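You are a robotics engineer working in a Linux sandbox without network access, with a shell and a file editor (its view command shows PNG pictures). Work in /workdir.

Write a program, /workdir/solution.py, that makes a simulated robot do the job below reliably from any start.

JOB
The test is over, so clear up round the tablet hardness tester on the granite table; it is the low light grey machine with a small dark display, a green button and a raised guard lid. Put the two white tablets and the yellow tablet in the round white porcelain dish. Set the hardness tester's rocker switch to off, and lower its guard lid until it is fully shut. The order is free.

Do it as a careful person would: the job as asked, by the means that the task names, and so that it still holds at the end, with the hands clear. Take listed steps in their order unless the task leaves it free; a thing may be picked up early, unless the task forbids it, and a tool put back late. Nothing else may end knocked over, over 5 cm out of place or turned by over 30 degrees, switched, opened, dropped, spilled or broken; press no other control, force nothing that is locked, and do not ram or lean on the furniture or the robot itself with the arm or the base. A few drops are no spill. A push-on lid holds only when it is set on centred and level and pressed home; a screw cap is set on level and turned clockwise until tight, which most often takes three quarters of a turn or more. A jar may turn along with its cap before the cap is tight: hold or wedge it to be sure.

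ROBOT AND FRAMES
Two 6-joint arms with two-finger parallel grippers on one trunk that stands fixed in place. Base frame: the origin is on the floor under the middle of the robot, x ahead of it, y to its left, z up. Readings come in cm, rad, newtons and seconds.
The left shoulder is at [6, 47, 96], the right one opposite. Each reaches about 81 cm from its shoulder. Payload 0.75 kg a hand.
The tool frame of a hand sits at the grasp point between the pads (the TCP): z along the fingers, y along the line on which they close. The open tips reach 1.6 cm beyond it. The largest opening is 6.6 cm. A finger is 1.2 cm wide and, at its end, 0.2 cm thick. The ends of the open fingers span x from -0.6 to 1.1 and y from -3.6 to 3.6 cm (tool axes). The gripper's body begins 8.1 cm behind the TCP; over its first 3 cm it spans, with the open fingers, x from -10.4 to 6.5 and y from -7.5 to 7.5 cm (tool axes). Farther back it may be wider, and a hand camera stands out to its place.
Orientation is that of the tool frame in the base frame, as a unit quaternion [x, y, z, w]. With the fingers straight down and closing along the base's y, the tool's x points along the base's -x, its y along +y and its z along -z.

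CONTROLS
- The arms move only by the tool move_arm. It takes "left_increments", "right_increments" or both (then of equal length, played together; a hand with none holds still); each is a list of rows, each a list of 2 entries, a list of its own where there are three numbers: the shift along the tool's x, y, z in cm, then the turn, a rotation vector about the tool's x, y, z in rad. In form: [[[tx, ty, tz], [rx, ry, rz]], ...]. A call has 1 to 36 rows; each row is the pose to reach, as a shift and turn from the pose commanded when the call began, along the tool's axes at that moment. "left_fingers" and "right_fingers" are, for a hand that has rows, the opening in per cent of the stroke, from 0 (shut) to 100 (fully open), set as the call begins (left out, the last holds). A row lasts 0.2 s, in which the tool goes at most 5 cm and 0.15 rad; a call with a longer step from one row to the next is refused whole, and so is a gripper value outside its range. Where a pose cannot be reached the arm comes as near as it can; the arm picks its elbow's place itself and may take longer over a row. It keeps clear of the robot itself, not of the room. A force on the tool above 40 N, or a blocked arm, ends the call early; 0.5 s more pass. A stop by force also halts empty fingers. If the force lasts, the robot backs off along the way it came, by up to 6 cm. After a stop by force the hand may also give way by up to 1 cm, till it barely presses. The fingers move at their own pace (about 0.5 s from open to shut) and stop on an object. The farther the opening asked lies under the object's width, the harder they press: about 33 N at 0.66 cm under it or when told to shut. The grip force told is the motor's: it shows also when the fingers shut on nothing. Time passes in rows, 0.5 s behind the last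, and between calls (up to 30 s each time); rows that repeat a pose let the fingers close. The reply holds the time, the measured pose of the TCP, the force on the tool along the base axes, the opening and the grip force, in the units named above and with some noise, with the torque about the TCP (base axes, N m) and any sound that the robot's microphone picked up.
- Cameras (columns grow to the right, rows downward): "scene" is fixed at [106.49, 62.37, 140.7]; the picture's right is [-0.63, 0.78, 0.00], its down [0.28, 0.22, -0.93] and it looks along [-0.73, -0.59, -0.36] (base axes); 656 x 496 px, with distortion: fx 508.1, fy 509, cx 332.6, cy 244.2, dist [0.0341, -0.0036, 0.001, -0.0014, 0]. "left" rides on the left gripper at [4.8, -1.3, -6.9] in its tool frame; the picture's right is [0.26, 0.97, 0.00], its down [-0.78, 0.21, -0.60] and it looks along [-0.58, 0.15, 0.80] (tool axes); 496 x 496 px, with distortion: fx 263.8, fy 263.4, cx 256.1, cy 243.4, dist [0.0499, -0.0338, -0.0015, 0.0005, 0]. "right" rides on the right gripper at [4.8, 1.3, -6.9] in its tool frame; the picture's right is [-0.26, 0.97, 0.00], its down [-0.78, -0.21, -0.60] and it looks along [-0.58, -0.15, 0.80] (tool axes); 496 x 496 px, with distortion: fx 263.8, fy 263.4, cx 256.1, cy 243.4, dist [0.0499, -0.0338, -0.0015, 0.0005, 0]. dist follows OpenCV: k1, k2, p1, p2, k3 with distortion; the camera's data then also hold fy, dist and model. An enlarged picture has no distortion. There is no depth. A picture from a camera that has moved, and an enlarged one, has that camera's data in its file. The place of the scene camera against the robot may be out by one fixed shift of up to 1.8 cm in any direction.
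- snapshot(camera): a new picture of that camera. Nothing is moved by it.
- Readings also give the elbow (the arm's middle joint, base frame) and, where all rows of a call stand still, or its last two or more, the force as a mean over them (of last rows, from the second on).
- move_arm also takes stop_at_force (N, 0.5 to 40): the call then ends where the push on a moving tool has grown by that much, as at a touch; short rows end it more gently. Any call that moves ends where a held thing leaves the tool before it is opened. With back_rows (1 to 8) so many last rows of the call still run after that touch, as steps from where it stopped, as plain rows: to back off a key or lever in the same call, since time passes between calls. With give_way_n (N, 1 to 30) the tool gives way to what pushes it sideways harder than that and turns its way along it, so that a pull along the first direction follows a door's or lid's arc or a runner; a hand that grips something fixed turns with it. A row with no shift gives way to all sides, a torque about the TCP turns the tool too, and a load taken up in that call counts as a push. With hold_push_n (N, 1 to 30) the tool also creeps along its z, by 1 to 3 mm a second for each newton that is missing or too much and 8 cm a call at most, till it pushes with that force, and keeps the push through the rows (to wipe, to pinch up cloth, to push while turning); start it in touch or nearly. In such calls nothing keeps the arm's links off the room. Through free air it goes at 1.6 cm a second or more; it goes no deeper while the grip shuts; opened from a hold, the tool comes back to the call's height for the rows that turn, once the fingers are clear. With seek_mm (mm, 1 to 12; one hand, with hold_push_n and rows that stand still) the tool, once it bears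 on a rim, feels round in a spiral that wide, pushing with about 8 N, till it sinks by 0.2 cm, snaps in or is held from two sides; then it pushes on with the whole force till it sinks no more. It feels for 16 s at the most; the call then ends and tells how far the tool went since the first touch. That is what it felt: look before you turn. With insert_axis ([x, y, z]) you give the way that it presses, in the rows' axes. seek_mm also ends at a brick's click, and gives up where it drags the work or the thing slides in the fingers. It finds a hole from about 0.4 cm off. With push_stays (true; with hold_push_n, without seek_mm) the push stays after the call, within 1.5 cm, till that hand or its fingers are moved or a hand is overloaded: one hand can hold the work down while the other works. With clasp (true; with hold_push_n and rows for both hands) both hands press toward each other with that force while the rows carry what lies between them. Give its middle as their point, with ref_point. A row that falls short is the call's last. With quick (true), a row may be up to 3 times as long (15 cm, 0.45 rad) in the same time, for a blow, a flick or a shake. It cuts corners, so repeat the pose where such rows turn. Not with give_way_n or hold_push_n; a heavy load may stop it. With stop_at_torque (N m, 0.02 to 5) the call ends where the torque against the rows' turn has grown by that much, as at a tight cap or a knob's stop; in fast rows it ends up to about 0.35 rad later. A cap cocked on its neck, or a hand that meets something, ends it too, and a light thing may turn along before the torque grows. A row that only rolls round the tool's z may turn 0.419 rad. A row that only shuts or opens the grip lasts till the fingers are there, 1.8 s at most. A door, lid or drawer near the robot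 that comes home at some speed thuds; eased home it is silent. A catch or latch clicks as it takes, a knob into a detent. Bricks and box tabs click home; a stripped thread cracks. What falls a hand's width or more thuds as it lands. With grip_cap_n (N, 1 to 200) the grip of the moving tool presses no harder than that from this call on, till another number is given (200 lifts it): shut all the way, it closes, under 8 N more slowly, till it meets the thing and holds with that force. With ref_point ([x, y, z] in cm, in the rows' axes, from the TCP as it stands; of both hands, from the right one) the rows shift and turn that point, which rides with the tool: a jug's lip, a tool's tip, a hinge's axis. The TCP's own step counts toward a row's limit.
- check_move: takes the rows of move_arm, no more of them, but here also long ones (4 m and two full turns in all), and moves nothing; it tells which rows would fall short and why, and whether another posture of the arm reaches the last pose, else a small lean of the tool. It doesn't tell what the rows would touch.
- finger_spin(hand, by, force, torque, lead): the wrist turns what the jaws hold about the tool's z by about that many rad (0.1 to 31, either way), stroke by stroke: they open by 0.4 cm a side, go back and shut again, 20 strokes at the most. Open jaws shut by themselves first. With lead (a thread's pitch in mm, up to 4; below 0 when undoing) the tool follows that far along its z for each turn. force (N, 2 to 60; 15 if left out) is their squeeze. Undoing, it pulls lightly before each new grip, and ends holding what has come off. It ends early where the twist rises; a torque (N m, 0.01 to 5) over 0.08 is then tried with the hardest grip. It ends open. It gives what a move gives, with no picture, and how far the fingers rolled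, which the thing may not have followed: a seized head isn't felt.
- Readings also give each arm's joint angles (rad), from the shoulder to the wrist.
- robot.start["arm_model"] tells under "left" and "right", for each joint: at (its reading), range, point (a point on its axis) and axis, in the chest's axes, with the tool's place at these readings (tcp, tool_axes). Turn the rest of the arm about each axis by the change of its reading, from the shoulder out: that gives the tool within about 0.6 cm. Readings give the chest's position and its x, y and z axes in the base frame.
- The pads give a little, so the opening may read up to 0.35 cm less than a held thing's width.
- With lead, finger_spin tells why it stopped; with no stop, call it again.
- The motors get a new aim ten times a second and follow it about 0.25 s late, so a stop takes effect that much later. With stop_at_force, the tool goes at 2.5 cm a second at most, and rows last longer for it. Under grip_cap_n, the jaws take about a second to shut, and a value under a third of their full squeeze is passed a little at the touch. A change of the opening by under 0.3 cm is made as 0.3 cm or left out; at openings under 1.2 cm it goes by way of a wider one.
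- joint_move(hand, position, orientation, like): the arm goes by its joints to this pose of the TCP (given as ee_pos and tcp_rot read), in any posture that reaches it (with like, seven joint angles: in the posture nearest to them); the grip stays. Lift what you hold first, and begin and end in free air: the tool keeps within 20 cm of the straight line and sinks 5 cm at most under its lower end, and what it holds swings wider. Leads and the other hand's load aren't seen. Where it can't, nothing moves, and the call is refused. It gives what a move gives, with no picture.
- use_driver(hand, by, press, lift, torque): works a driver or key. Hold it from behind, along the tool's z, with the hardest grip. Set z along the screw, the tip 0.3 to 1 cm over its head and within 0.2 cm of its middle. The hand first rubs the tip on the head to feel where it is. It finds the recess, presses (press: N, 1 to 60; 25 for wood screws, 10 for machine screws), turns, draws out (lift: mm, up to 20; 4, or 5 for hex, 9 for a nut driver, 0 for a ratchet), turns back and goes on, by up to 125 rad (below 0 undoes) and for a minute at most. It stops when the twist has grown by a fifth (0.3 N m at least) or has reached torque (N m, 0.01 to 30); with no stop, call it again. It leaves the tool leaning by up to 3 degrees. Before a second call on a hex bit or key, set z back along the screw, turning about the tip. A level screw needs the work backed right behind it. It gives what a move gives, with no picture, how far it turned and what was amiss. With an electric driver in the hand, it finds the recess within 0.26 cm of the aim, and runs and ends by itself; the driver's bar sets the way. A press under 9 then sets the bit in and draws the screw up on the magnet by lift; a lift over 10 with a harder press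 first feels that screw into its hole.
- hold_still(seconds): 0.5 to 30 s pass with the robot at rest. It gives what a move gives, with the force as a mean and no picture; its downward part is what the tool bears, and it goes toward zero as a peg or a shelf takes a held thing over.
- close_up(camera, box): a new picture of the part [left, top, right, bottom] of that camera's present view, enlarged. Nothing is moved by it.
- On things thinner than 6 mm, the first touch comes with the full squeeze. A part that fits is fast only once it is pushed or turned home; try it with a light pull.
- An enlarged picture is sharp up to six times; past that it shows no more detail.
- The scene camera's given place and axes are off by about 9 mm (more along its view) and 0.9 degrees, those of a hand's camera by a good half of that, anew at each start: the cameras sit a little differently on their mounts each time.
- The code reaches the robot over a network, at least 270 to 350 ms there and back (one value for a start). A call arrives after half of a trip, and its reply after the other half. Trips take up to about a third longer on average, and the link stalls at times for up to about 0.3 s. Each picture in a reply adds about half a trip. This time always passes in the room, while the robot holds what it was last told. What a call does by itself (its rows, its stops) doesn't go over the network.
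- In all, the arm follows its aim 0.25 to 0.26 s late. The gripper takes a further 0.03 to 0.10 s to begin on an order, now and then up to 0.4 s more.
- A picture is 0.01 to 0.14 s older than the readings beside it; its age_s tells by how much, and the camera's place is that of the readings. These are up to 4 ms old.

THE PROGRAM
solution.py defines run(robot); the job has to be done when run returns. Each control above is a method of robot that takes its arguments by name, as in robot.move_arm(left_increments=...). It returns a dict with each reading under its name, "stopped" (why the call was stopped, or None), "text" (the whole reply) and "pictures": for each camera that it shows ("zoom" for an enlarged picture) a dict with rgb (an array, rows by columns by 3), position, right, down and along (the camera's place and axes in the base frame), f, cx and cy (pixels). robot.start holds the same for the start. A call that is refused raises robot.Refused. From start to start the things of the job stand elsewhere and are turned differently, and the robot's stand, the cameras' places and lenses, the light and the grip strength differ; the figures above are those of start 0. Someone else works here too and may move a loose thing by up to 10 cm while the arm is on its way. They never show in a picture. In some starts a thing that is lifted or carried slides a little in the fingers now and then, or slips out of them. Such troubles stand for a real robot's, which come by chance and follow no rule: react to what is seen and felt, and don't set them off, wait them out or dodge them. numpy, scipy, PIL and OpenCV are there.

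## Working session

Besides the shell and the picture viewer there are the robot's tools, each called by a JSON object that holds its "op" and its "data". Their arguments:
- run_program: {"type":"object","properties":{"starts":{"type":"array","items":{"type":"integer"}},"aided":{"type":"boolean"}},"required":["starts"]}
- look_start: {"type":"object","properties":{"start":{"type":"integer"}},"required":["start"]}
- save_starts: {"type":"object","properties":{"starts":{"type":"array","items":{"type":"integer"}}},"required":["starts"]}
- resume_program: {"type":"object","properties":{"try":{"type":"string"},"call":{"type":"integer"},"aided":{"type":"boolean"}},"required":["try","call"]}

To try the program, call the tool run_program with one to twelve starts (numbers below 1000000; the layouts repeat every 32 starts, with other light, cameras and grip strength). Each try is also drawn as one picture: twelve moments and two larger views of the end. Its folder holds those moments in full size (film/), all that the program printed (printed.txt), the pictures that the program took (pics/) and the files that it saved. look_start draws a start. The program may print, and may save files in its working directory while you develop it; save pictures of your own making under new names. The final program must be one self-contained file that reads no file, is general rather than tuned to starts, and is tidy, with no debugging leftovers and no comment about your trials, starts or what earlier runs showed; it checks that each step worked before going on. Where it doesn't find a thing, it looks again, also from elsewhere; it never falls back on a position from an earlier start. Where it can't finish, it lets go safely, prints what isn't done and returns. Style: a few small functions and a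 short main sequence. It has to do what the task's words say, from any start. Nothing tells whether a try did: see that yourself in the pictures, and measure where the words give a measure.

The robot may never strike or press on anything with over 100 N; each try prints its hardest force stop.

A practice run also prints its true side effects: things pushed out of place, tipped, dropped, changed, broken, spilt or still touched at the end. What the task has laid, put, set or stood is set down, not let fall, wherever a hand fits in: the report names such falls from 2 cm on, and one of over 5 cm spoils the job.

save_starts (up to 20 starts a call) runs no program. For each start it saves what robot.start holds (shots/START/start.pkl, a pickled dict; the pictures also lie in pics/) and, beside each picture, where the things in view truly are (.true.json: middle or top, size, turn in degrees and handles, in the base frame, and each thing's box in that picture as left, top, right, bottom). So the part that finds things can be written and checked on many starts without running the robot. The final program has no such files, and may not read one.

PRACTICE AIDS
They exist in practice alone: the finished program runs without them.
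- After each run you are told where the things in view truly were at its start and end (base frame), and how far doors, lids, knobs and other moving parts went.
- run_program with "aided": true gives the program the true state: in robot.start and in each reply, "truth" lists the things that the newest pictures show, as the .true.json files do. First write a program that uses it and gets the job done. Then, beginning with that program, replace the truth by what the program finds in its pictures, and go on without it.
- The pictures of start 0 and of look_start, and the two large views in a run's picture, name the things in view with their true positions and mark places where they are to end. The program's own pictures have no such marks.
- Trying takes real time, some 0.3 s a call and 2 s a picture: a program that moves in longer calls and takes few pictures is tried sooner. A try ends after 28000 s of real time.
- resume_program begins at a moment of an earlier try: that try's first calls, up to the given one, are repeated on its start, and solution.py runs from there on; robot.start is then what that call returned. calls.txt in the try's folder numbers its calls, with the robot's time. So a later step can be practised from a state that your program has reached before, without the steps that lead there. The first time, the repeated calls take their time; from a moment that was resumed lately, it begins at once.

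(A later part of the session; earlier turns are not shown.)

View /workdir/runs/002_start1/pics/000_scene.png

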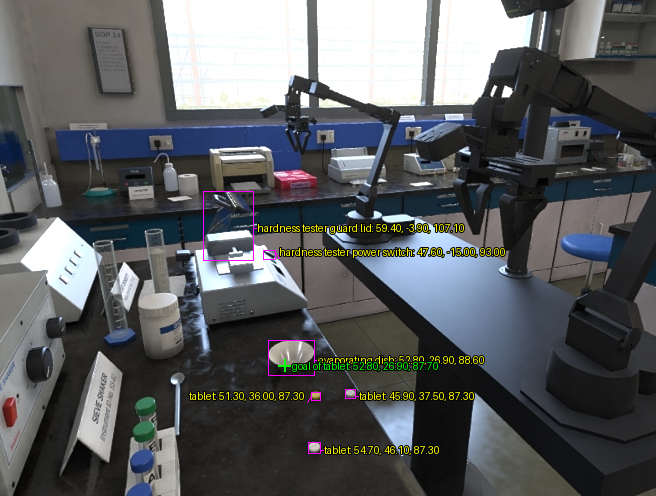

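```bash
cd /workdir && mkdir -p dev && cat > dev/tab.py <<'E'
import json,pickle,numpy as np
for s in range(32):
    d=pickle.load(open(f'shots/{s}/start.pkl','rb'))
    T=json.load(open(f'shots/{s}/pics/000_scene.true.json'))['things']
    p=d['pictures']['scene']
    print(s,'cam',p['position'],p['along'].round(2),p['f'],p['rgb'].shape,'chest',d['chest position'],d['left_ee_pos'])
    for t in T:
        if 'jaw' in t['name'] or 'button' in t['name']: continue
        print('     ',t['name'][-12:],t['centre'],t.get('size',''),t.get('axis',''),t.get('pivot',''),t.get('now',''),t.get('handles',''),t.get('box'))
E
python3 dev/tab.py
```

```text
0 cam [106.49  62.37 140.7 ] [-0.73 -0.59 -0.36] 508.1 (496, 656, 3) chest [0.0, 0.01, 95.99] [30.01, 47.06, 115.84]
      tablet [63.3, 21.5, 87.3] [1.6, 1.6, 0.6]     [298, 455, 309, 465]
      orating dish [61.0, 8.0, 88.6] [8.0, 8.0, 3.2]     [225, 385, 275, 424]
      tablet [51.6, 24.2, 87.3] [1.6, 1.6, 0.6]     [361, 421, 371, 430]
      tablet [52.9, 30.5, 87.3] [1.6, 1.6, 0.6]     [391, 443, 401, 453]
      power switch [52.6, -30.0, 93.0]  [0.0, 1.0, 0.0] [52.6, -30.0, 93.0] 7.0 [[52.3, -30.0, 93.4]] [150, 296, 166, 305]
      er guard lid [64.4, -18.9, 107.1]  [0.0, 1.0, 0.0] [68.7, -20.0, 100.0] 59.7 [[65.6, -20.0, 111.1]] [88, 235, 174, 326]
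1 cam [ 67.35  92.66 133.18] [-0.33 -0.88 -0.33] 437.4 (496, 656, 3) chest [0.0, 0.01, 96.02] [30.02, 46.97, 115.82]
      tablet [45.9, 37.5, 87.3] [1.6, 1.6, 0.6]     [345, 389, 355, 398]
      orating dish [52.8, 26.9, 88.6] [8.0, 8.0, 3.2]     [268, 340, 314, 375]
      tablet [54.7, 46.1, 87.3] [1.6, 1.6, 0.6]     [308, 442, 320, 453]
      tablet [51.3, 36.0, 87.3] [1.6, 1.6, 0.6]     [311, 392, 320, 400]
      power switch [47.6, -15.0, 93.0]  [0.0, 1.0, 0.0] [47.6, -15.0, 93.0] 7.0 [[47.3, -15.0, 93.4]] [263, 250, 275, 259]
      er guard lid [59.4, -3.9, 107.1]  [0.0, 1.0, 0.0] [63.7, -5.0, 100.0] 59.7 [[60.6, -5.0, 111.1]] [203, 191, 253, 260]
2 cam [112.44 101.59 168.38] [-0.56 -0.66 -0.5 ] 660.3 (496, 656, 3) chest [0.0, -0.0, 95.99] [30.04, 47.01, 115.81]
      tablet [60.6, 36.4, 87.3] [1.6, 1.6, 0.6]     [318, 400, 327, 408]
      orating dish [49.1, 19.5, 88.6] [8.0, 8.0, 3.2]     [292, 309, 333, 339]
      tablet [68.0, 32.9, 87.3] [1.6, 1.6, 0.6]     [271, 409, 280, 418]
      tablet [58.1, 46.5, 87.3] [1.6, 1.6, 0.6]     [368, 426, 377, 435]
      power switch [47.6, -15.0, 93.0]  [0.0, 1.0, 0.0] [47.6, -15.0, 93.0] 7.0 [[47.3, -15.0, 93.4]] [217, 234, 231, 243]
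      er guard lid [59.4, -3.9, 107.1]  [0.0, 1.0, 0.0] [63.7, -5.0, 100.0] 59.7 [[60.6, -5.0, 111.1]] [165, 184, 237, 269]
3 cam [ 34.88  10.94 203.97] [ 0.09 -0.13 -0.99] 670.2 (496, 656, 3) chest [-0.01, -0.01, 96.0] [30.0, 47.07, 115.82]
      tablet [56.8, 24.9, 87.3] [1.6, 1.6, 0.6]     [187, 335, 197, 345]
      orating dish [52.0, 15.8, 88.6] [8.0, 8.0, 3.2]     [221, 288, 268, 336]
      tablet [60.9, 24.4, 87.3] [1.6, 1.6, 0.6]     [170, 319, 180, 328]
      tablet [50.4, 34.1, 87.3] [1.6, 1.6, 0.6]     [184, 402, 194, 412]
      power switch [47.6, -15.0, 93.0]  [0.0, 1.0, 0.0] [47.6, -15.0, 93.0] 7.0 [[47.3, -15.0, 93.4]] [363, 168, 381, 187]
      er guard lid [59.4, -3.9, 107.1]  [0.0, 1.0, 0.0] [63.7, -5.0, 100.0] 59.7 [[60.6, -5.0, 111.1]] [223, 129, 324, 226]
4 cam [ 50.82  -3.73 212.06] [-0.1   0.11 -0.99] 670.2 (496, 656, 3) chest [0.0, -0.01, 96.01] [30.01, 47.0, 115.82]
      tablet [47.4, 32.9, 87.3] [1.6, 1.6, 0.6]     [438, 173, 446, 182]
      orating dish [48.1, 24.6, 88.6] [8.0, 8.0, 3.2]     [398, 189, 441, 231]
      tablet [55.9, 45.2, 87.3] [1.6, 1.6, 0.6]     [512, 154, 521, 162]
      tablet [52.1, 33.8, 87.3] [1.6, 1.6, 0.6]     [460, 186, 468, 194]
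      power switch [47.6, -15.0, 93.0]  [0.0, 1.0, 0.0] [47.6, -15.0, 93.0] 7.0 [[47.3, -15.0, 93.4]] [270, 365, 287, 382]
      er guard lid [59.4, -3.9, 107.1]  [0.0, 1.0, 0.0] [63.7, -5.0, 100.0] 59.7 [[60.6, -5.0, 111.1]] [319, 313, 420, 421]
5 cam [ 81.78 117.9  165.29] [-0.33 -0.81 -0.48] 618.0 (496, 656, 3) chest [0.0, -0.01, 96.0] [30.04, 46.98, 115.78]
      tablet [50.3, 18.8, 87.3] [1.6, 1.6, 0.6]     [288, 331, 295, 338]
      orating dish [59.4, 24.6, 88.6] [8.0, 8.0, 3.2]     [236, 338, 277, 370]
      tablet [58.7, 46.4, 87.3] [1.6, 1.6, 0.6]     [292, 435, 302, 444]
      tablet [45.2, 40.7, 87.3] [1.6, 1.6, 0.6]     [352, 393, 361, 400]
      power switch [47.6, -15.0, 93.0]  [0.0, 1.0, 0.0] [47.6, -15.0, 93.0] 7.0 [[47.3, -15.0, 93.4]] [253, 232, 265, 241]
      er guard lid [59.4, -3.9, 107.1]  [0.0, 1.0, 0.0] [63.7, -5.0, 100.0] 59.7 [[60.6, -5.0, 111.1]] [194, 180, 249, 258]
6 cam [ 87.7   79.56 129.7 ] [-0.59 -0.76 -0.28] 440.2 (496, 656, 3) chest [0.01, -0.01, 95.99] [30.04, 47.04, 115.82]
      tablet [57.3, 32.3, 87.3] [1.6, 1.6, 0.6]     [300, 420, 311, 429]
      orating dish [66.0, 24.2, 88.6] [8.0, 8.0, 3.2]     [197, 389, 253, 431]
      tablet [62.2, 36.5, 87.3] [1.6, 1.6, 0.6]     [287, 451, 298, 463]
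      tablet [47.0, 27.9, 87.3] [1.6, 1.6, 0.6]     [337, 382, 346, 389]
      power switch [47.6, -15.0, 93.0]  [0.0, 1.0, 0.0] [47.6, -15.0, 93.0] 7.0 [[47.3, -15.0, 93.4]] [221, 278, 235, 286]
      er guard lid [59.4, -3.9, 107.1]  [0.0, 1.0, 0.0] [63.7, -5.0, 100.0] 59.7 [[60.6, -5.0, 111.1]] [161, 216, 232, 295]
7 cam [ 82.08 118.19 142.29] [-0.37 -0.88 -0.29] 666.0 (496, 656, 3) chest [0.0, -0.02, 96.01] [30.06, 46.98, 115.79]
      tablet [50.5, 31.7, 87.3] [1.6, 1.6, 0.6]     [302, 400, 313, 408]
      orating dish [58.9, 31.3, 88.6] [8.0, 8.0, 3.2]     [230, 385, 281, 422]
      tablet [54.0, 40.3, 87.3] [1.6, 1.6, 0.6]     [300, 433, 310, 441]
      tablet [49.0, 39.5, 87.3] [1.6, 1.6, 0.6]     [329, 423, 340, 431]
      power switch [47.6, -15.0, 93.0]  [0.0, 1.0, 0.0] [47.6, -15.0, 93.0] 7.0 [[47.3, -15.0, 93.4]] [241, 271, 255, 282]
      er guard lid [59.4, -3.9, 107.1]  [0.0, 1.0, 0.0] [63.7, -5.0, 100.0] 59.7 [[60.6, -5.0, 111.1]] [174, 202, 237, 279]
8 cam [ 86.78 118.2  153.34] [-0.38 -0.84 -0.39] 642.4 (496, 656, 3) chest [-0.0, -0.02, 96.0] [30.03, 47.0, 115.81]
      tablet [52.9, 32.8, 87.3] [1.6, 1.6, 0.6]     [308, 391, 318, 399]
      orating dish [55.3, 15.1, 88.6] [8.0, 8.0, 3.2]     [246, 325, 288, 354]
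      tablet [47.5, 37.9, 87.3] [1.6, 1.6, 0.6]     [349, 400, 359, 408]
      tablet [56.4, 44.8, 87.3] [1.6, 1.6, 0.6]     [316, 440, 326, 449]
      power switch [47.6, -15.0, 93.0]  [0.0, 1.0, 0.0] [47.6, -15.0, 93.0] 7.0 [[47.3, -15.0, 93.4]] [251, 252, 264, 261]
      er guard lid [59.4, -3.9, 107.1]  [0.0, 1.0, 0.0] [63.7, -5.0, 100.0] 59.7 [[60.6, -5.0, 111.1]] [191, 192, 249, 271]
9 cam [ 43.28  -8.73 210.18] [-0.05  0.14 -0.99] 670.2 (496, 656, 3) chest [-0.01, 0.01, 96.01] [30.04, 47.05, 115.82]
      tablet [59.9, 24.9, 87.3] [1.6, 1.6, 0.6]     [476, 208, 485, 217]
      orating dish [48.5, 20.3, 88.6] [8.0, 8.0, 3.2]     [394, 190, 438, 233]
      tablet [56.9, 33.5, 87.3] [1.6, 1.6, 0.6]     [475, 162, 484, 170]
      tablet [54.6, 43.7, 87.3] [1.6, 1.6, 0.6]     [482, 109, 490, 118]
      power switch [47.6, -15.0, 93.0]  [0.0, 1.0, 0.0] [47.6, -15.0, 93.0] 7.0 [[47.3, -15.0, 93.4]] [335, 388, 353, 403]
      er guard lid [59.4, -3.9, 107.1]  [0.0, 1.0, 0.0] [63.7, -5.0, 100.0] 59.7 [[60.6, -5.0, 111.1]] [395, 301, 477, 411]
10 cam [ 68.63  84.99 138.44] [-0.37 -0.85 -0.38] 442.8 (496, 656, 3) chest [-0.01, 0.01, 96.0] [30.06, 47.0, 115.82]
      tablet [52.9, 33.6, 87.3] [1.6, 1.6, 0.6]     [294, 405, 303, 414]
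      orating dish [48.7, 25.3, 88.6] [8.0, 8.0, 3.2]     [282, 344, 329, 380]
      tablet [45.0, 41.4, 87.3] [1.6, 1.6, 0.6]     [361, 425, 371, 436]
      tablet [60.7, 28.0, 87.3] [1.6, 1.6, 0.6]     [236, 395, 246, 404]
      power switch [47.6, -15.0, 93.0]  [0.0, 1.0, 0.0] [47.6, -15.0, 93.0] 7.0 [[47.3, -15.0, 93.4]] [248, 247, 261, 256]
      er guard lid [59.4, -3.9, 107.1]  [0.0, 1.0, 0.0] [63.7, -5.0, 100.0] 59.7 [[60.6, -5.0, 111.1]] [184, 188, 238, 267]
11 cam [ 67.48 126.86 138.22] [-0.23 -0.94 -0.26] 670.2 (496, 656, 3) chest [0.01, -0.01, 95.99] [30.0, 46.96, 115.84]
      tablet [46.5, 36.5, 87.3] [1.6, 1.6, 0.6]     [319, 403, 330, 412]
      orating dish [50.3, 20.2, 88.6] [8.0, 8.0, 3.2]     [261, 341, 307, 372]
      tablet [51.1, 43.3, 87.3] [1.6, 1.6, 0.6]     [299, 430, 310, 438]
      tablet [60.8, 42.2, 87.3] [1.6, 1.6, 0.6]     [230, 433, 242, 442]
      power switch [47.6, -15.0, 93.0]  [0.0, 1.0, 0.0] [47.6, -15.0, 93.0] 7.0 [[47.3, -15.0, 93.4]] [264, 268, 277, 278]
      er guard lid [59.4, -3.9, 107.1]  [0.0, 1.0, 0.0] [63.7, -5.0, 100.0] 59.7 [[60.6, -5.0, 111.1]] [196, 199, 250, 271]
12 cam [ 32.47  89.95 138.4 ] [ 0.21 -0.91 -0.36] 465.9 (496, 656, 3) chest [-0.01, 0.01, 96.01] [30.03, 47.03, 115.78]
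      tablet [66.5, 25.9, 87.3] [1.6, 1.6, 0.6]     [231, 369, 240, 376]
      orating dish [59.0, 14.8, 88.6] [8.0, 8.0, 3.2]     [274, 321, 316, 351]
      tablet [53.4, 38.1, 87.3] [1.6, 1.6, 0.6]     [279, 432, 290, 442]
      tablet [56.5, 42.2, 87.3] [1.6, 1.6, 0.6]     [248, 449, 259, 460]
      power switch [52.6, -20.0, 93.0]  [0.0, 1.0, 0.0] [52.6, -20.0, 93.0] 7.0 [[52.3, -20.0, 93.4]] [354, 247, 366, 259]
      er guard lid [64.4, -8.9, 107.1]  [0.0, 1.0, 0.0] [68.7, -10.0, 100.0] 59.7 [[65.6, -10.0, 111.1]] [274, 184, 332, 247]
13 cam [ 31.16  19.17 206.1 ] [ 0.11 -0.18 -0.98] 660.4 (496, 656, 3) chest [0.01, 0.02, 96.0] [30.04, 46.98, 115.81]
      tablet [61.3, 25.4, 87.3] [1.6, 1.6, 0.6]     [177, 328, 186, 337]
      orating dish [50.2, 20.9, 88.6] [8.0, 8.0, 3.2]     [222, 319, 267, 366]
      tablet [63.1, 20.5, 87.3] [1.6, 1.6, 0.6]     [183, 300, 193, 309]
      tablet [51.6, 42.6, 87.3] [1.6, 1.6, 0.6]     [166, 443, 176, 453]
      power switch [47.6, -15.0, 93.0]  [0.0, 1.0, 0.0] [47.6, -15.0, 93.0] 7.0 [[47.3, -15.0, 93.4]] [355, 168, 372, 185]
      er guard lid [59.4, -3.9, 107.1]  [0.0, 1.0, 0.0] [63.7, -5.0, 100.0] 59.7 [[60.6, -5.0, 111.1]] [224, 129, 314, 221]
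14 cam [ -4.36  78.38 127.68] [ 0.59 -0.77 -0.24] 562.1 (496, 656, 3) chest [0.02, -0.01, 96.01] [30.04, 47.01, 115.79]
      tablet [45.1, 30.8, 87.3] [1.6, 1.6, 0.6]     [248, 403, 260, 412]
      orating dish [47.2, 17.8, 88.6] [8.0, 8.0, 3.2]     [277, 343, 327, 377]
      tablet [56.2, 25.3, 87.3] [1.6, 1.6, 0.6]     [223, 367, 234, 375]
      tablet [45.5, 40.0, 87.3] [1.6, 1.6, 0.6]     [194, 432, 207, 443]
      power switch [47.6, -15.0, 93.0]  [0.0, 1.0, 0.0] [47.6, -15.0, 93.0] 7.0 [[47.3, -15.0, 93.4]] [397, 276, 412, 291]
      er guard lid [59.4, -3.9, 107.1]  [0.0, 1.0, 0.0] [63.7, -5.0, 100.0] 59.7 [[60.6, -5.0, 111.1]] [284, 192, 366, 256]
15 cam [ 82.19  90.65 136.27] [-0.47 -0.81 -0.36] 446.5 (496, 656, 3) chest [0.0, 0.02, 96.0] [30.05, 46.99, 115.78]
      tablet [53.2, 41.9, 87.3] [1.6, 1.6, 0.6]     [328, 397, 339, 406]
      orating dish [48.0, 23.6, 88.6] [8.0, 8.0, 3.2]     [289, 314, 329, 345]
      tablet [60.0, 41.7, 87.3] [1.6, 1.6, 0.6]     [290, 411, 300, 421]
      tablet [49.8, 51.6, 87.3] [1.6, 1.6, 0.6]     [382, 429, 393, 438]
      power switch [47.6, -15.0, 93.0]  [0.0, 1.0, 0.0] [47.6, -15.0, 93.0] 7.0 [[47.3, -15.0, 93.4]] [237, 243, 249, 251]
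      er guard lid [59.4, -3.9, 107.1]  [0.0, 1.0, 0.0] [63.7, -5.0, 100.0] 59.7 [[60.6, -5.0, 111.1]] [180, 186, 237, 256]
16 cam [106.46 113.8  143.29] [-0.54 -0.79 -0.3 ] 663.9 (496, 656, 3) chest [0.0, -0.01, 96.01] [30.03, 47.0, 115.83]
      tablet [49.0, 25.5, 87.3] [1.6, 1.6, 0.6]     [312, 367, 321, 375]
      orating dish [57.0, 17.5, 88.6] [8.0, 8.0, 3.2]     [231, 340, 276, 372]
      tablet [60.5, 39.4, 87.3] [1.6, 1.6, 0.6]     [297, 426, 308, 435]
      tablet [59.3, 46.1, 87.3] [1.6, 1.6, 0.6]     [329, 445, 341, 454]
      power switch [47.6, -15.0, 93.0]  [0.0, 1.0, 0.0] [47.6, -15.0, 93.0] 7.0 [[47.3, -15.0, 93.4]] [215, 267, 230, 276]
      er guard lid [59.4, -3.9, 107.1]  [0.0, 1.0, 0.0] [63.7, -5.0, 100.0] 59.7 [[60.6, -5.0, 111.1]] [155, 199, 229, 279]
17 cam [ 39.05 113.59 176.67] [ 0.06 -0.83 -0.56] 614.3 (496, 656, 3) chest [0.01, 0.01, 96.02] [30.03, 47.06, 115.8]
      tablet [49.9, 43.8, 87.3] [1.6, 1.6, 0.6]     [311, 439, 320, 447]
      orating dish [63.7, 23.6, 88.6] [8.0, 8.0, 3.2]     [237, 333, 277, 365]
      tablet [50.9, 32.9, 87.3] [1.6, 1.6, 0.6]     [312, 391, 320, 399]
      tablet [45.0, 30.8, 87.3] [1.6, 1.6, 0.6]     [343, 384, 352, 392]
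      power switch [47.6, -15.0, 93.0]  [0.0, 1.0, 0.0] [47.6, -15.0, 93.0] 7.0 [[47.3, -15.0, 93.4]] [343, 227, 354, 239]
      er guard lid [59.4, -3.9, 107.1]  [0.0, 1.0, 0.0] [63.7, -5.0, 100.0] 59.7 [[60.6, -5.0, 111.1]] [271, 176, 320, 249]
18 cam [ 95.64  80.3  137.68] [-0.59 -0.72 -0.38] 435.8 (496, 656, 3) chest [0.02, 0.01, 96.0] [30.03, 47.05, 115.77]
      tablet [54.5, 39.3, 87.3] [1.6, 1.6, 0.6]     [366, 387, 376, 395]
      orating dish [57.5, 17.4, 88.6] [8.0, 8.0, 3.2]     [264, 319, 304, 348]
      tablet [59.7, 30.2, 87.3] [1.6, 1.6, 0.6]     [310, 373, 320, 381]
      tablet [65.4, 42.7, 87.3] [1.6, 1.6, 0.6]     [330, 431, 341, 441]
      power switch [52.6, -20.0, 93.0]  [0.0, 1.0, 0.0] [52.6, -20.0, 93.0] 7.0 [[52.3, -20.0, 93.4]] [215, 249, 227, 256]
      er guard lid [64.4, -8.9, 107.1]  [0.0, 1.0, 0.0] [68.7, -10.0, 100.0] 59.7 [[65.6, -10.0, 111.1]] [161, 196, 222, 268]
19 cam [ 52.25  93.6  196.61] [-0.08 -0.69 -0.72] 670.2 (496, 656, 3) chest [0.0, 0.02, 96.0] [30.03, 47.03, 115.78]
      tablet [58.7, 26.9, 87.3] [1.6, 1.6, 0.6]     [264, 390, 273, 399]
      orating dish [48.3, 23.2, 88.6] [8.0, 8.0, 3.2]     [301, 347, 343, 383]
      tablet [59.3, 31.1, 87.3] [1.6, 1.6, 0.6]     [262, 410, 271, 419]
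      tablet [46.7, 35.9, 87.3] [1.6, 1.6, 0.6]     [333, 428, 342, 437]
      power switch [47.6, -15.0, 93.0]  [0.0, 1.0, 0.0] [47.6, -15.0, 93.0] 7.0 [[47.3, -15.0, 93.4]] [304, 208, 316, 220]
      er guard lid [59.4, -3.9, 107.1]  [0.0, 1.0, 0.0] [63.7, -5.0, 100.0] 59.7 [[60.6, -5.0, 111.1]] [234, 165, 281, 257]
20 cam [ 85.88 115.89 149.14] [-0.39 -0.85 -0.35] 652.2 (496, 656, 3) chest [0.02, 0.0, 95.99] [30.04, 47.02, 115.84]
      tablet [61.3, 38.2, 87.3] [1.6, 1.6, 0.6]     [275, 441, 285, 450]
      orating dish [63.0, 17.5, 88.6] [8.0, 8.0, 3.2]     [206, 355, 253, 388]
      tablet [68.6, 31.4, 87.3] [1.6, 1.6, 0.6]     [214, 429, 225, 438]
      tablet [59.6, 31.1, 87.3] [1.6, 1.6, 0.6]     [270, 413, 280, 422]
      power switch [47.6, -15.0, 93.0]  [0.0, 1.0, 0.0] [47.6, -15.0, 93.0] 7.0 [[47.3, -15.0, 93.4]] [250, 265, 263, 276]
      er guard lid [59.4, -3.9, 107.1]  [0.0, 1.0, 0.0] [63.7, -5.0, 100.0] 59.7 [[60.6, -5.0, 111.1]] [185, 202, 249, 283]
21 cam [ 71.54  92.09 138.26] [-0.36 -0.85 -0.39] 425.5 (496, 656, 3) chest [-0.0, -0.01, 96.0] [30.01, 47.03, 115.8]
      tablet [56.9, 28.2, 87.3] [1.6, 1.6, 0.6]     [276, 362, 285, 369]
      orating dish [51.6, 13.5, 88.6] [8.0, 8.0, 3.2]     [266, 299, 303, 325]
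      tablet [58.1, 46.8, 87.3] [1.6, 1.6, 0.6]     [303, 440, 313, 451]
      tablet [51.8, 31.1, 87.3] [1.6, 1.6, 0.6]     [308, 365, 316, 373]
      power switch [47.6, -15.0, 93.0]  [0.0, 1.0, 0.0] [47.6, -15.0, 93.0] 7.0 [[47.3, -15.0, 93.4]] [263, 240, 274, 249]
      er guard lid [59.4, -3.9, 107.1]  [0.0, 1.0, 0.0] [63.7, -5.0, 100.0] 59.7 [[60.6, -5.0, 111.1]] [207, 187, 258, 256]
22 cam [ 28.98  87.25 135.19] [ 0.2  -0.92 -0.32] 477.8 (496, 656, 3) chest [0.01, -0.0, 95.99] [30.04, 46.98, 115.75]
      tablet [48.8, 36.2, 87.3] [1.6, 1.6, 0.6]     [276, 448, 288, 458]
      orating dish [54.4, 17.6, 88.6] [8.0, 8.0, 3.2]     [261, 349, 307, 382]
      tablet [63.3, 28.0, 87.3] [1.6, 1.6, 0.6]     [208, 399, 218, 408]
      tablet [45.3, 26.4, 87.3] [1.6, 1.6, 0.6]     [318, 407, 328, 416]
      power switch [47.6, -15.0, 93.0]  [0.0, 1.0, 0.0] [47.6, -15.0, 93.0] 7.0 [[47.3, -15.0, 93.4]] [349, 272, 361, 284]
      er guard lid [59.4, -3.9, 107.1]  [0.0, 1.0, 0.0] [63.7, -5.0, 100.0] 59.7 [[60.6, -5.0, 111.1]] [262, 206, 323, 272]
23 cam [ 37.7   19.68 203.46] [ 0.05 -0.16 -0.99] 665.8 (496, 656, 3) chest [-0.0, -0.0, 96.01] [30.06, 47.04, 115.8]
      tablet [60.7, 36.2, 87.3] [1.6, 1.6, 0.6]     [147, 396, 157, 406]
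      orating dish [62.3, 19.8, 88.6] [8.0, 8.0, 3.2]     [152, 277, 201, 326]
      tablet [63.4, 31.0, 87.3] [1.6, 1.6, 0.6]     [144, 360, 154, 370]
      tablet [54.3, 25.5, 87.3] [1.6, 1.6, 0.6]     [207, 346, 217, 356]
      power switch [47.6, -15.0, 93.0]  [0.0, 1.0, 0.0] [47.6, -15.0, 93.0] 7.0 [[47.3, -15.0, 93.4]] [323, 124, 342, 142]
      er guard lid [59.4, -3.9, 107.1]  [0.0, 1.0, 0.0] [63.7, -5.0, 100.0] 59.7 [[60.6, -5.0, 111.1]] [192, 95, 280, 200]
24 cam [ 90.06  82.87 131.  ] [-0.59 -0.76 -0.28] 471.3 (496, 656, 3) chest [-0.01, 0.0, 96.01] [30.02, 46.99, 115.79]
      tablet [50.1, 43.0, 87.3] [1.6, 1.6, 0.6]     [396, 428, 407, 438]
      orating dish [58.4, 18.8, 88.6] [8.0, 8.0, 3.2]     [239, 357, 287, 392]
      tablet [53.8, 30.1, 87.3] [1.6, 1.6, 0.6]     [320, 398, 330, 406]
      tablet [47.2, 46.7, 87.3] [1.6, 1.6, 0.6]     [429, 433, 441, 443]
      power switch [47.6, -15.0, 93.0]  [0.0, 1.0, 0.0] [47.6, -15.0, 93.0] 7.0 [[47.3, -15.0, 93.4]] [222, 280, 236, 289]
      er guard lid [59.4, -3.9, 107.1]  [0.0, 1.0, 0.0] [63.7, -5.0, 100.0] 59.7 [[60.6, -5.0, 111.1]] [162, 218, 233, 296]
25 cam [ 73.16  89.51 149.06] [-0.36 -0.79 -0.5 ] 424.2 (496, 656, 3) chest [-0.01, -0.01, 95.99] [30.02, 47.03, 115.84]
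      tablet [52.6, 36.3, 87.3] [1.6, 1.6, 0.6]     [308, 383, 317, 391]
      orating dish [51.5, 18.5, 88.6] [8.0, 8.0, 3.2]     [269, 307, 306, 336]
      tablet [45.3, 40.6, 87.3] [1.6, 1.6, 0.6]     [354, 387, 363, 395]
      tablet [49.9, 50.8, 87.3] [1.6, 1.6, 0.6]     [357, 441, 367, 451]
      power switch [47.6, -15.0, 93.0]  [0.0, 1.0, 0.0] [47.6, -15.0, 93.0] 7.0 [[47.3, -15.0, 93.4]] [257, 234, 268, 242]
      er guard lid [59.4, -3.9, 107.1]  [0.0, 1.0, 0.0] [63.7, -5.0, 100.0] 59.7 [[60.6, -5.0, 111.1]] [201, 187, 250, 258]
26 cam [ 42.67 120.28 161.05] [ 0.   -0.9  -0.43] 656.7 (496, 656, 3) chest [0.0, 0.01, 95.99] [30.01, 46.97, 115.82]
      tablet [58.1, 36.1, 87.3] [1.6, 1.6, 0.6]     [252, 423, 262, 432]
      orating dish [56.0, 24.2, 88.6] [8.0, 8.0, 3.2]     [253, 358, 298, 391]
      tablet [53.7, 38.3, 87.3] [1.6, 1.6, 0.6]     [276, 432, 287, 441]
      tablet [57.4, 39.7, 87.3] [1.6, 1.6, 0.6]     [253, 438, 263, 447]
      power switch [47.6, -15.0, 93.0]  [0.0, 1.0, 0.0] [47.6, -15.0, 93.0] 7.0 [[47.3, -15.0, 93.4]] [323, 253, 334, 265]
      er guard lid [59.4, -3.9, 107.1]  [0.0, 1.0, 0.0] [63.7, -5.0, 100.0] 59.7 [[60.6, -5.0, 111.1]] [247, 193, 298, 266]
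27 cam [106.17 105.35 164.86] [-0.52 -0.71 -0.47] 670.2 (496, 656, 3) chest [0.01, 0.02, 96.0] [30.04, 47.04, 115.78]
      tablet [46.9, 28.0, 87.3] [1.6, 1.6, 0.6]     [333, 367, 342, 374]
      orating dish [50.5, 20.2, 88.6] [8.0, 8.0, 3.2]     [275, 333, 318, 365]
      tablet [61.7, 22.6, 87.3] [1.6, 1.6, 0.6]     [248, 383, 257, 390]
      tablet [48.0, 48.2, 87.3] [1.6, 1.6, 0.6]     [402, 432, 412, 441]
      power switch [47.6, -15.0, 93.0]  [0.0, 1.0, 0.0] [47.6, -15.0, 93.0] 7.0 [[47.3, -15.0, 93.4]] [212, 250, 226, 259]
      er guard lid [59.4, -3.9, 107.1]  [0.0, 1.0, 0.0] [63.7, -5.0, 100.0] 59.7 [[60.6, -5.0, 111.1]] [155, 195, 229, 282]
28 cam [ -7.88  82.42 131.25] [ 0.66 -0.72 -0.22] 608.8 (496, 656, 3) chest [-0.0, -0.01, 95.99] [30.04, 47.05, 115.8]
      tablet [46.5, 27.4, 87.3] [1.6, 1.6, 0.6]     [305, 414, 316, 423]
      orating dish [60.1, 22.7, 88.6] [8.0, 8.0, 3.2]     [246, 352, 296, 386]
      tablet [65.9, 38.3, 87.3] [1.6, 1.6, 0.6]     [161, 397, 172, 405]
      tablet [61.4, 45.2, 87.3] [1.6, 1.6, 0.6]     [134, 425, 146, 434]
      power switch [47.6, -15.0, 93.0]  [0.0, 1.0, 0.0] [47.6, -15.0, 93.0] 7.0 [[47.3, -15.0, 93.4]] [457, 299, 474, 315]
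      er guard lid [59.4, -3.9, 107.1]  [0.0, 1.0, 0.0] [63.7, -5.0, 100.0] 59.7 [[60.6, -5.0, 111.1]] [337, 207, 427, 274]
29 cam [ 72.19  86.8  130.02] [-0.42 -0.86 -0.29] 441.5 (496, 656, 3) chest [0.01, -0.0, 96.01] [30.02, 47.0, 115.8]
      tablet [47.1, 31.2, 87.3] [1.6, 1.6, 0.6]     [324, 388, 333, 397]
      orating dish [49.8, 22.2, 88.6] [8.0, 8.0, 3.2]     [268, 343, 315, 377]
      tablet [61.3, 32.7, 87.3] [1.6, 1.6, 0.6]     [237, 421, 248, 432]
      tablet [64.1, 36.2, 87.3] [1.6, 1.6, 0.6]     [222, 445, 235, 456]
      power switch [47.6, -15.0, 93.0]  [0.0, 1.0, 0.0] [47.6, -15.0, 93.0] 7.0 [[47.3, -15.0, 93.4]] [238, 264, 251, 273]
      er guard lid [59.4, -3.9, 107.1]  [0.0, 1.0, 0.0] [63.7, -5.0, 100.0] 59.7 [[60.6, -5.0, 111.1]] [173, 201, 232, 277]
30 cam [ 58.65 -70.75 170.71] [-0.17  0.66 -0.73] 670.2 (496, 656, 3) chest [0.01, -0.01, 96.01] [30.04, 46.96, 115.76]
      tablet [61.8, 15.7, 87.3] [1.6, 1.6, 0.6]     [464, 232, 473, 240]
      orating dish [55.4, 2.6, 88.6] [8.0, 8.0, 3.2]     [397, 255, 447, 295]
      tablet [61.1, 21.2, 87.3] [1.6, 1.6, 0.6]     [463, 211, 473, 218]
      tablet [59.3, 28.3, 87.3] [1.6, 1.6, 0.6]     [458, 184, 467, 191]
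      power switch [52.6, -30.0, 93.0]  [0.0, 1.0, 0.0] [52.6, -30.0, 93.0] 7.0 [[52.3, -30.0, 93.4]] [349, 433, 373, 450]
      er guard lid [64.4, -18.9, 107.1]  [0.0, 1.0, 0.0] [68.7, -20.0, 100.0] 59.7 [[65.6, -20.0, 111.1]] [431, 252, 513, 414]
31 cam [ 93.69  71.24 149.23] [-0.58 -0.67 -0.47] 471.4 (496, 656, 3) chest [0.0, 0.01, 95.99] [30.03, 46.96, 115.83]
      tablet [58.6, 19.1, 87.3] [1.6, 1.6, 0.6]     [281, 397, 290, 406]
      orating dish [59.8, 10.4, 88.6] [8.0, 8.0, 3.2]     [230, 353, 274, 387]
      tablet [68.3, 24.8, 87.3] [1.6, 1.6, 0.6]     [251, 448, 262, 458]
      tablet [62.7, 30.3, 87.3] [1.6, 1.6, 0.6]     [302, 450, 312, 461]
      power switch [52.6, -30.0, 93.0]  [0.0, 1.0, 0.0] [52.6, -30.0, 93.0] 7.0 [[52.3, -30.0, 93.4]] [180, 256, 194, 264]
      er guard lid [64.4, -18.9, 107.1]  [0.0, 1.0, 0.0] [68.7, -20.0, 100.0] 59.7 [[65.6, -20.0, 111.1]] [121, 205, 186, 288]
```

```bash
cd /workdir && cat > dev/mont.py <<'E'
import sys,cv2,numpy as np
def mont(files,out,cols,scale=1.0,labels=None):
    ims=[cv2.imread(f) if isinstance(f,str) else f for f in files]
    h=max(i.shape[0] for i in ims); w=max(i.shape[1] for i in ims)
    rows=(len(ims)+cols-1)//cols
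    M=np.zeros((rows*h,cols*w,3),np.uint8)
    for k,i in enumerate(ims):
        i=i.copy()
        lab=labels[k] if labels else (files[k][-28:] if isinstance(files[k],str) else str(k))
        cv2.putText(i,lab,(4,16),0,0.5,(0,0,255),1)
        M[k//cols*h:k//cols*h+i.shape[0],k%cols*w:k%cols*w+i.shape[1]]=i
    if scale!=1: M=cv2.resize(M,None,fx=scale,fy=scale,interpolation=cv2.INTER_AREA)
    cv2.imwrite(out,M)
if __name__=='__main__':
    mont(sys.argv[4:],sys.argv[1],int(sys.argv[2]),float(sys.argv[3]))
E
python3 dev/mont.py dev/m0.png 3 1 shots/{2,3,4,5,6,7,8,9,10}/pics/000_scene.png; python3 dev/mont.py dev/m1.png 4 0.75 shots/{11,12,13,14,15,16,17,18,19,20,21,22}/pics/000_scene.png
```

```text
(no output)
```

View /workdir/dev/m0.png

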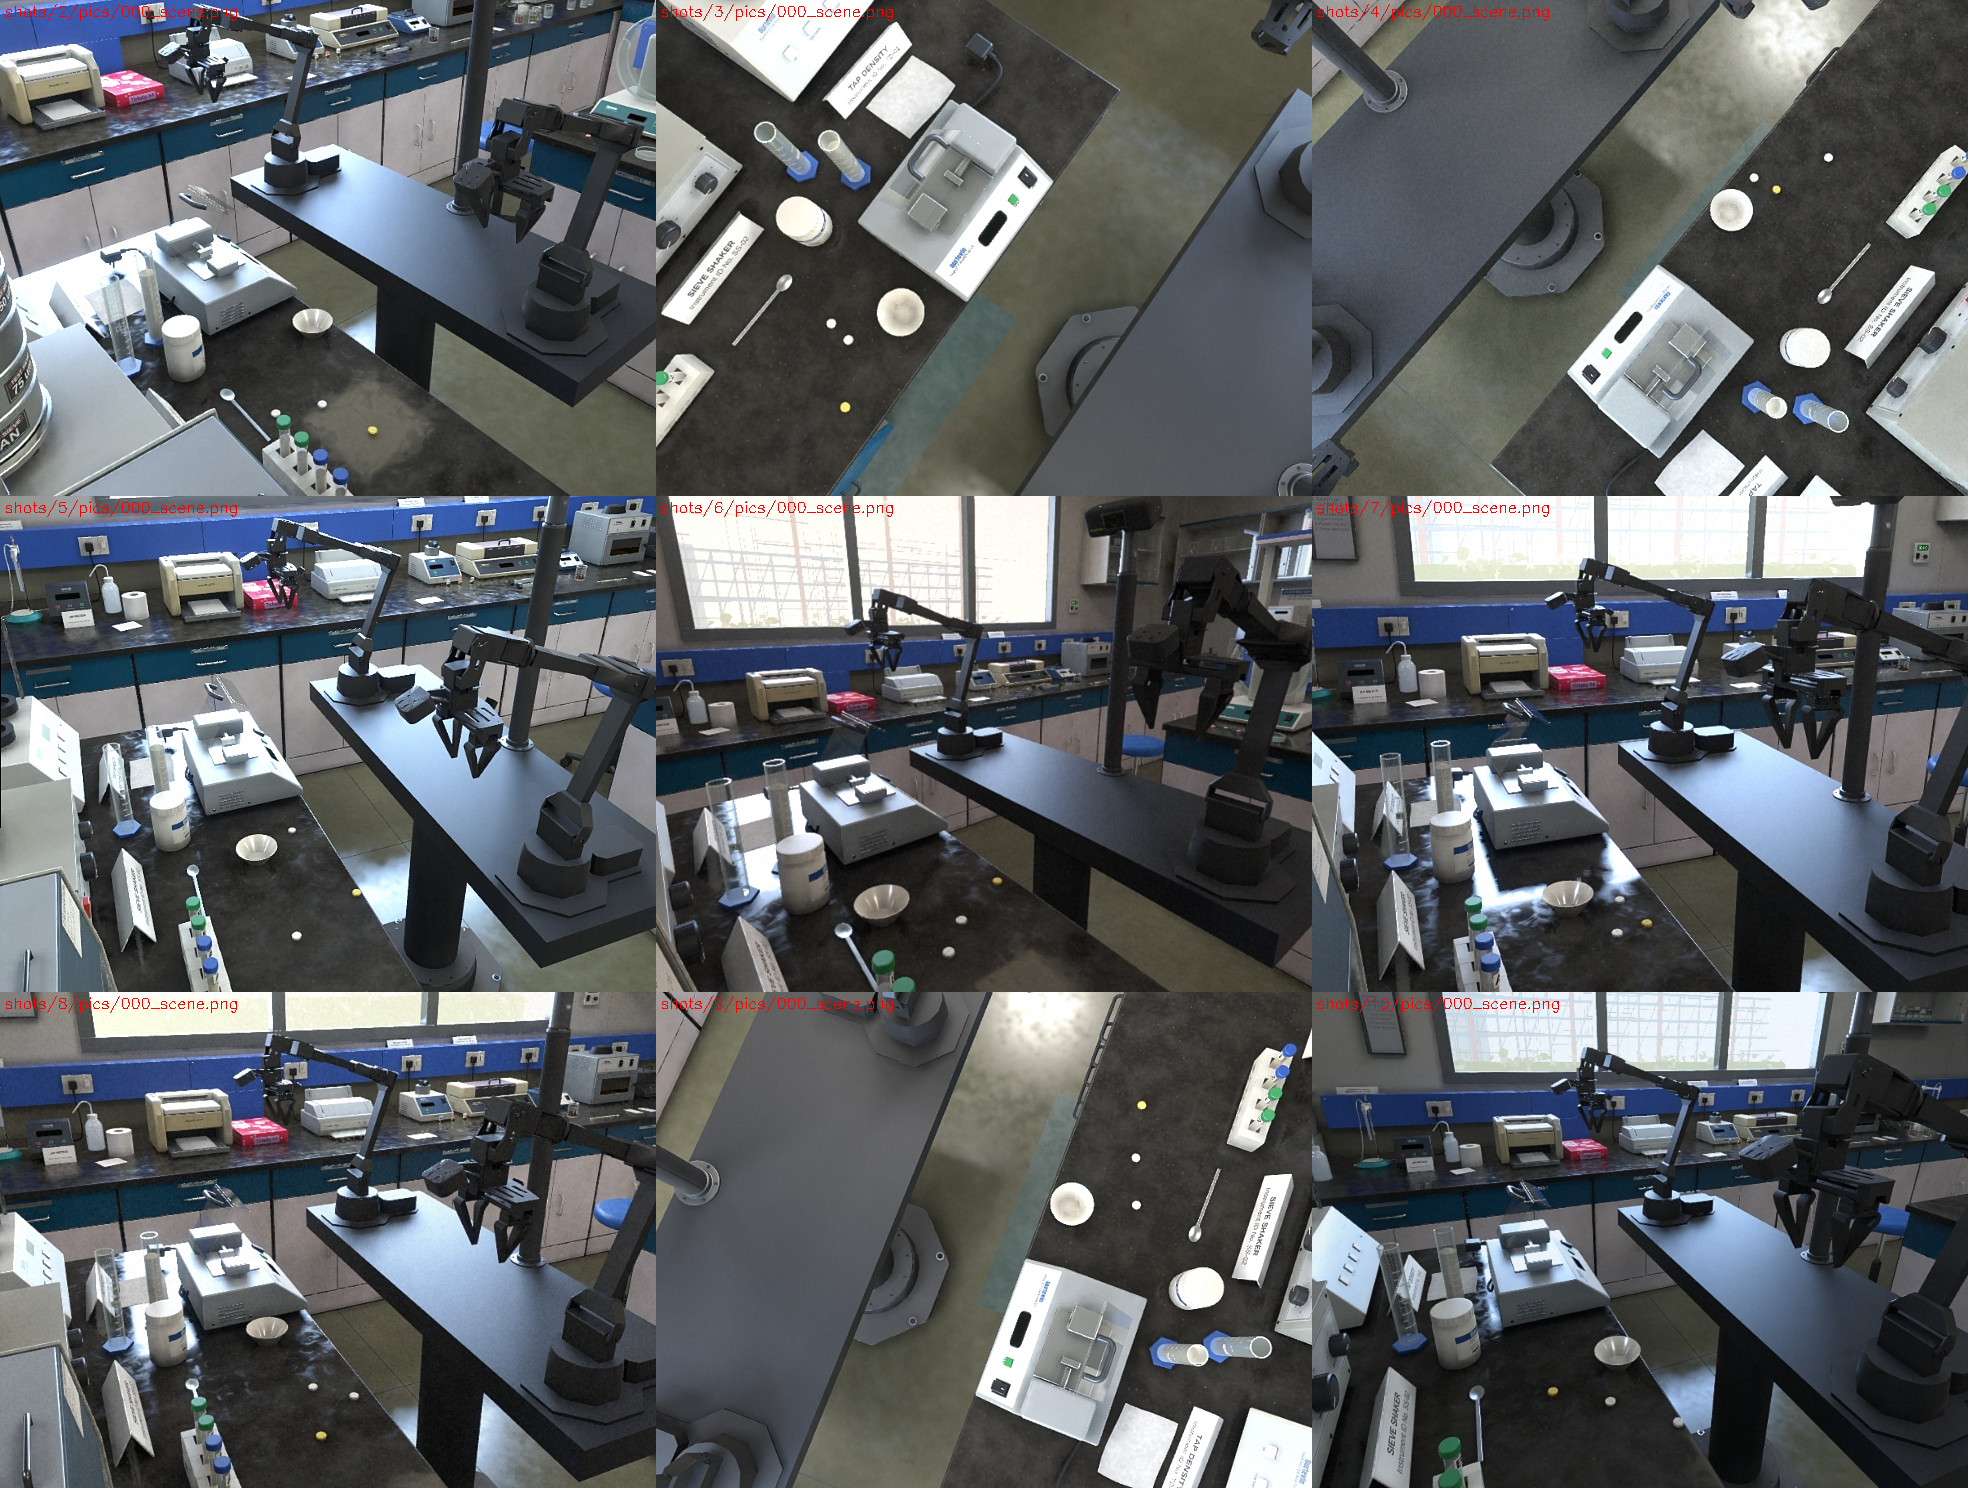

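```bash
cd /workdir && cat > dev/base0.py <<'E'
import numpy as np, pickle, time
from scipy.spatial.transform import Rotation as Rot
DOWN=np.diag([-1.,1,-1])
def ori(yaw=0,tilt=0,roll=0):
    return Rot.from_euler('ZY',[yaw,-tilt],degrees=True).as_matrix()@DOWN@Rot.from_euler('z',roll,degrees=True).as_matrix()
LOG=[]
def log(tag,r):
    LOG.append((tag,{k:v for k,v in r.items()}))
    pickle.dump([(t,{k:(v if k!='pictures' else {c:{a:b for a,b in p.items() if a!='rgb'} for c,p in v.items()}) for k,v in r.items()}) for t,r in LOG],open('log.pkl','wb'))
class Arm:
    def __init__(s,robot,side):
        s.robot,s.side=robot,side; s.take(robot.start); s.cp,s.cR=s.p.copy(),s.R.copy()
    def take(s,r):
        s.r=r; s.p=np.array(r[s.side+'_ee_pos']); s.R=Rot.from_quat(r[s.side+'_tcp_rot']).as_matrix(); s.F=np.array(r[s.side+'_force'])
    def go(s,p,R=None,fingers=None,step=3.0,hold=1,**kw):
        R=s.cR if R is None else R
        d=s.cR.T@(np.array(p,float)-s.cp); w=Rot.from_matrix(s.cR.T@R).as_rotvec()
        n=int(max(1,np.ceil(np.linalg.norm(d)/step),np.ceil(np.linalg.norm(w)/0.12)))
        rows=[[(d*k/n).tolist(),(w*k/n).tolist()] for k in list(range(1,n+1))+[n]*hold]
        a={s.side+'_increments':rows}
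        if fingers is not None: a[s.side+'_fingers']=fingers
        t=time.time()
        r=s.robot.move_arm(**a,**kw); s.take(r); s.cp,s.cR=np.array(p,float),R
        print(s.side,'go',np.round(p,2),'err',(s.p-s.cp).round(2),np.degrees(Rot.from_matrix(s.R@s.cR.T).as_rotvec()).round(2),'F',s.F,r['stopped'],list(r['pictures']),'t',r['t'],'real %.1f'%(time.time()-t))
        log('go '+s.side,r)
        return r
    def snap(s):
        r=s.robot.snapshot(camera=s.side); log('snap '+s.side,r); return r
def thing(r,name): return [t for t in r['truth'] if name in t['name']]
E
cat > dev/e1.py <<'E'
def run(robot):
    L,Rr=Arm(robot,'left'),Arm(robot,'right')
    print(type(robot.start['truth']))
    sw=np.array(thing(robot.start,'switch')[0]['centre'])
    b=thing(robot.start,'lid')[0]
    print(b)
    r=robot.close_up(camera='scene',box=[130,170,330,340]); print(r['text']); print({k:v for k,v in r['pictures']['zoom'].items() if k!='rgb'})
    r=Rr.go(sw+[-12,-3,15],ori(20,0)); print(r['text'])
    r=Rr.snap(); print(r['text'])
    robot.close_up(camera='right',box=[140,140,360,360])
    Rr.go(sw+[-10,5,20],ori(15,20))
    Rr.go(sw+[-5,0,7],ori(15,0),fingers=0)
    robot.close_up(camera='right',box=[180,160,340,320])
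    robot.close_up(camera='scene',box=[130,120,380,340])
    Rr.go(sw+[-12,-3,15],ori(20,0),fingers=100)
    L.go([45,33,108],ori(-10,0))
    L.go([45,33,100],ori(-10,0))
    L.go([50,33,95],ori(-10,0),fingers=50)
    robot.close_up(camera='scene',box=[230,220,450,440])
E
cat dev/base0.py dev/e1.py > solution.py
```

```text
(no output)
```

{"op": "run_program", "data": {"starts": [5], "aided": true}}

```text
start 5: the program ran to its end; ended at 18 s after 13 calls; force stops 0; side effects: none; picture: runs/004_start5/film.png
truly, at the start (base frame, cm): tablet middle [50.3, 18.8, 87.3], turned -172.0 degrees; evaporating dish middle [59.4, 24.6, 88.6], turned 8.0 degrees; tablet middle [58.7, 46.4, 87.3], turned -35.0 degrees; tablet middle [45.2, 40.7, 87.3], turned 116.0 degrees; hardness tester power switch middle [47.6, -15.0, 93.0], turned to 7.0 degrees (shut -7.0, open 7.0); hardness tester guard lid middle [59.4, -3.9, 107.1], turned to 59.7 degrees (shut 0.0, open 100.0)
truly, at the end (base frame, cm): tablet middle [50.3, 18.8, 87.3], turned -172.0 degrees; evaporating dish middle [59.4, 24.6, 88.6], turned 8.0 degrees; tablet middle [58.7, 46.4, 87.3], turned -35.0 degrees; tablet middle [45.2, 40.7, 87.3], turned 116.0 degrees; hardness tester power switch middle [47.6, -15.0, 93.0], turned to 7.0 degrees (shut -7.0, open 7.0); hardness tester guard lid middle [59.4, -3.9, 107.1], turned to 59.7 degrees (shut 0.0, open 100.0); hardness tester test button middle [47.5, -10.5, 92.8], slid to -0.0 (shut 0.0, open 0.2); lab spoon middle [72.0, 29.5, 87.2], turned -92.0 degrees; hardness tester jaw middle [57.0, -6.8, 96.8], slid to 0.0 (shut 0.0, open 4.0); centrifuge tube middle [74.5, 44.7, 93.4], turned -87.0 degrees; hardness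 tester middle [55.0, -5.0, 93.2], turned -90.0 degrees; centrifuge tube middle [74.5, 48.9, 93.4], turned -92.0 degrees; tube rack middle [74.5, 51.0, 90.0], turned -90.0 degrees; screw cap middle [73.8, 13.0, 96.5], turned -97.0 degrees; centrifuge tube middle [74.5, 53.1, 93.4], turned -98.0 degrees; sample jar middle [73.8, 13.0, 92.0], turned -97.0 degrees
truly, parts that move: hardness tester power switch turns from -7 (shut) to 7 (open) degrees: 7 at the start, 7 to 7 on the way, 7 at the end; hardness tester guard lid turns from 0 (shut) to 100 (open) degrees: 59.7 at the start, 59.7 to 59.7 on the way, 59.7 at the end; hardness tester test button slides from 0 (shut) to 2 (open) mm: -0 at the start, -0 to -0 on the way, -0 at the end; hardness tester jaw slides from 0 (shut) to 40 (open) mm: 0 at the start, 0 to 0 on the way, 0 at the end
<class 'list'>
{'name': 'hardness tester guard lid', 'centre': [59.4, -3.9, 107.1], 'handles': [[60.6, -5.0, 111.1]], 'moves': 'turns', 'axis': [0.0, 1.0, 0.0], 'pivot': [63.7, -5.0, 100.0], 'now': 59.7, 'shut_open': [0.0, 100.0]}
2.96 times; it has an f, cx and cy of its own
{'position': array([ 81.78, 117.9 , 165.29]), 'right': array([-0.9283,  0.3718,  0.    ]), 'down': array([ 0.1787,  0.4463, -0.8769]), 'along': array([-0.326 , -0.814 , -0.4807]), 'f': 1828.3, 'cx': 629.9, 'cy': 219.1, 'age_s': 0.045}
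right go [ 35.6 -18.  108. ] err [-0.29 -0.32 -0.19] [-0.64  0.35  0.04] F [-11.4 -13.1  -8.2] None [] t 3.6 real 3.8
t: 3.6
left_ee_pos: [30.03, 47.05, 115.79]
left_tcp_rot: [-0.001, 1.0, 0.002, -0.004]
left_force: [-0.6, 1.0, 0.3]
left_moment: [-0.07, -0.03, -0.04]
left_width: 6.6
left_grip_force: 0.2
left_joint angles: [0.002, -0.335, 0.0, 1.585, -0.003, 1.901, 0.002]
left_elbow: [1.7, 46.99, 126.3]
right_ee_pos: [35.31, -18.32, 107.81]
right_tcp_rot: [-0.174, 0.985, -0.005, -0.004]
right_force: [-11.4, -13.1, -8.2]
right_moment: [-0.11, 0.23, 0.02]
right_width: 6.6
right_grip_force: 0.2
right_joint angles: [0.777, 0.188, 0.0, 1.267, -0.005, 1.698, 0.426]
right_elbow: [14.2, -39.0, 124.39]
right joints allow a turn about the tool's z of: [2.618, -3.491]
chest position: [0.0, -0.01, 96.0]
chest axes: [[1.0, 0.0, 0.0], [0.0, 1.0, 0.0], [0.0, 0.0, 1.0]]
taken
right go [ 37.6 -10.  113. ] err [-0.34 -0.23 -0.32] [-0.97  0.24  0.23] F [-10.4 -16.3 -10.3] None [] t 6.4 real 2.2
right go [ 42.6 -15.  100. ] err [0.05 0.03 0.06] [-0.36 -0.74  0.06] F [0.2 1.3 5.5] None [] t 8.6 real 2.9
right go [ 35.6 -18.  108. ] err [ 0.42  0.16 -1.13] [-1.51  0.66 -0.19] F [11.5 10.4  3. ] None [] t 11.4 real 2.2
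left go [ 45  33 108] err [-0.31  0.26 -0.09] [0.39 0.54 0.02] F [-15.    6.7  -6.8] None [] t 14.1 real 3.3
left go [ 45  33 100] err [0.09 0.06 0.33] [ 0.09 -0.24 -0.1 ] F [ 1.7 -0.4  7. ] None [] t 15.7 real 1.9
left go [50 33 95] err [-0.22  0.1   0.02] [ 0.27  0.44 -0.1 ] F [-16.8   4.7  -2. ] None [] t 17.4 real 2.0
```

```bash
cd /workdir && ls -R runs/004_start5 | head -60; cat runs/004_start5/calls.txt | cut -c1-200; python3 dev/mont.py dev/m0.png 3 1 runs/004_start5/pics/0{0[1-9],1?}*.png
```

```text
runs/004_start5:
calls.txt
film
film.png
log.pkl
pics
printed.txt
solution.py

runs/004_start5/film:
00_0s.png
01_0s.png
02_6s.png
03_6s.png
04_6s.png
05_11s.png
06_11s.png
07_17s.png
08_17s.png
09_17s.png
10_18s.png
11_18s.png

runs/004_start5/pics:
000_left.json
000_left.png
000_right.json
000_right.png
000_scene.json
000_scene.png
001_zoom.json
001_zoom.png
003_right.json
003_right.png
004_zoom.json
004_zoom.png
008_zoom.json
008_zoom.png
009_zoom.json
009_zoom.png
016_zoom.json
016_zoom.png
1 0.2 s close_up
2 3.6 s move_arm
3 3.9 s snapshot
4 4.4 s close_up
5 6.4 s move_arm
6 8.6 s move_arm
7 8.9 s close_up
8 9.4 s close_up
9 11.4 s move_arm
10 14.1 s move_arm
11 15.7 s move_arm
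12 17.4 s move_arm
13 17.7 s close_up
```

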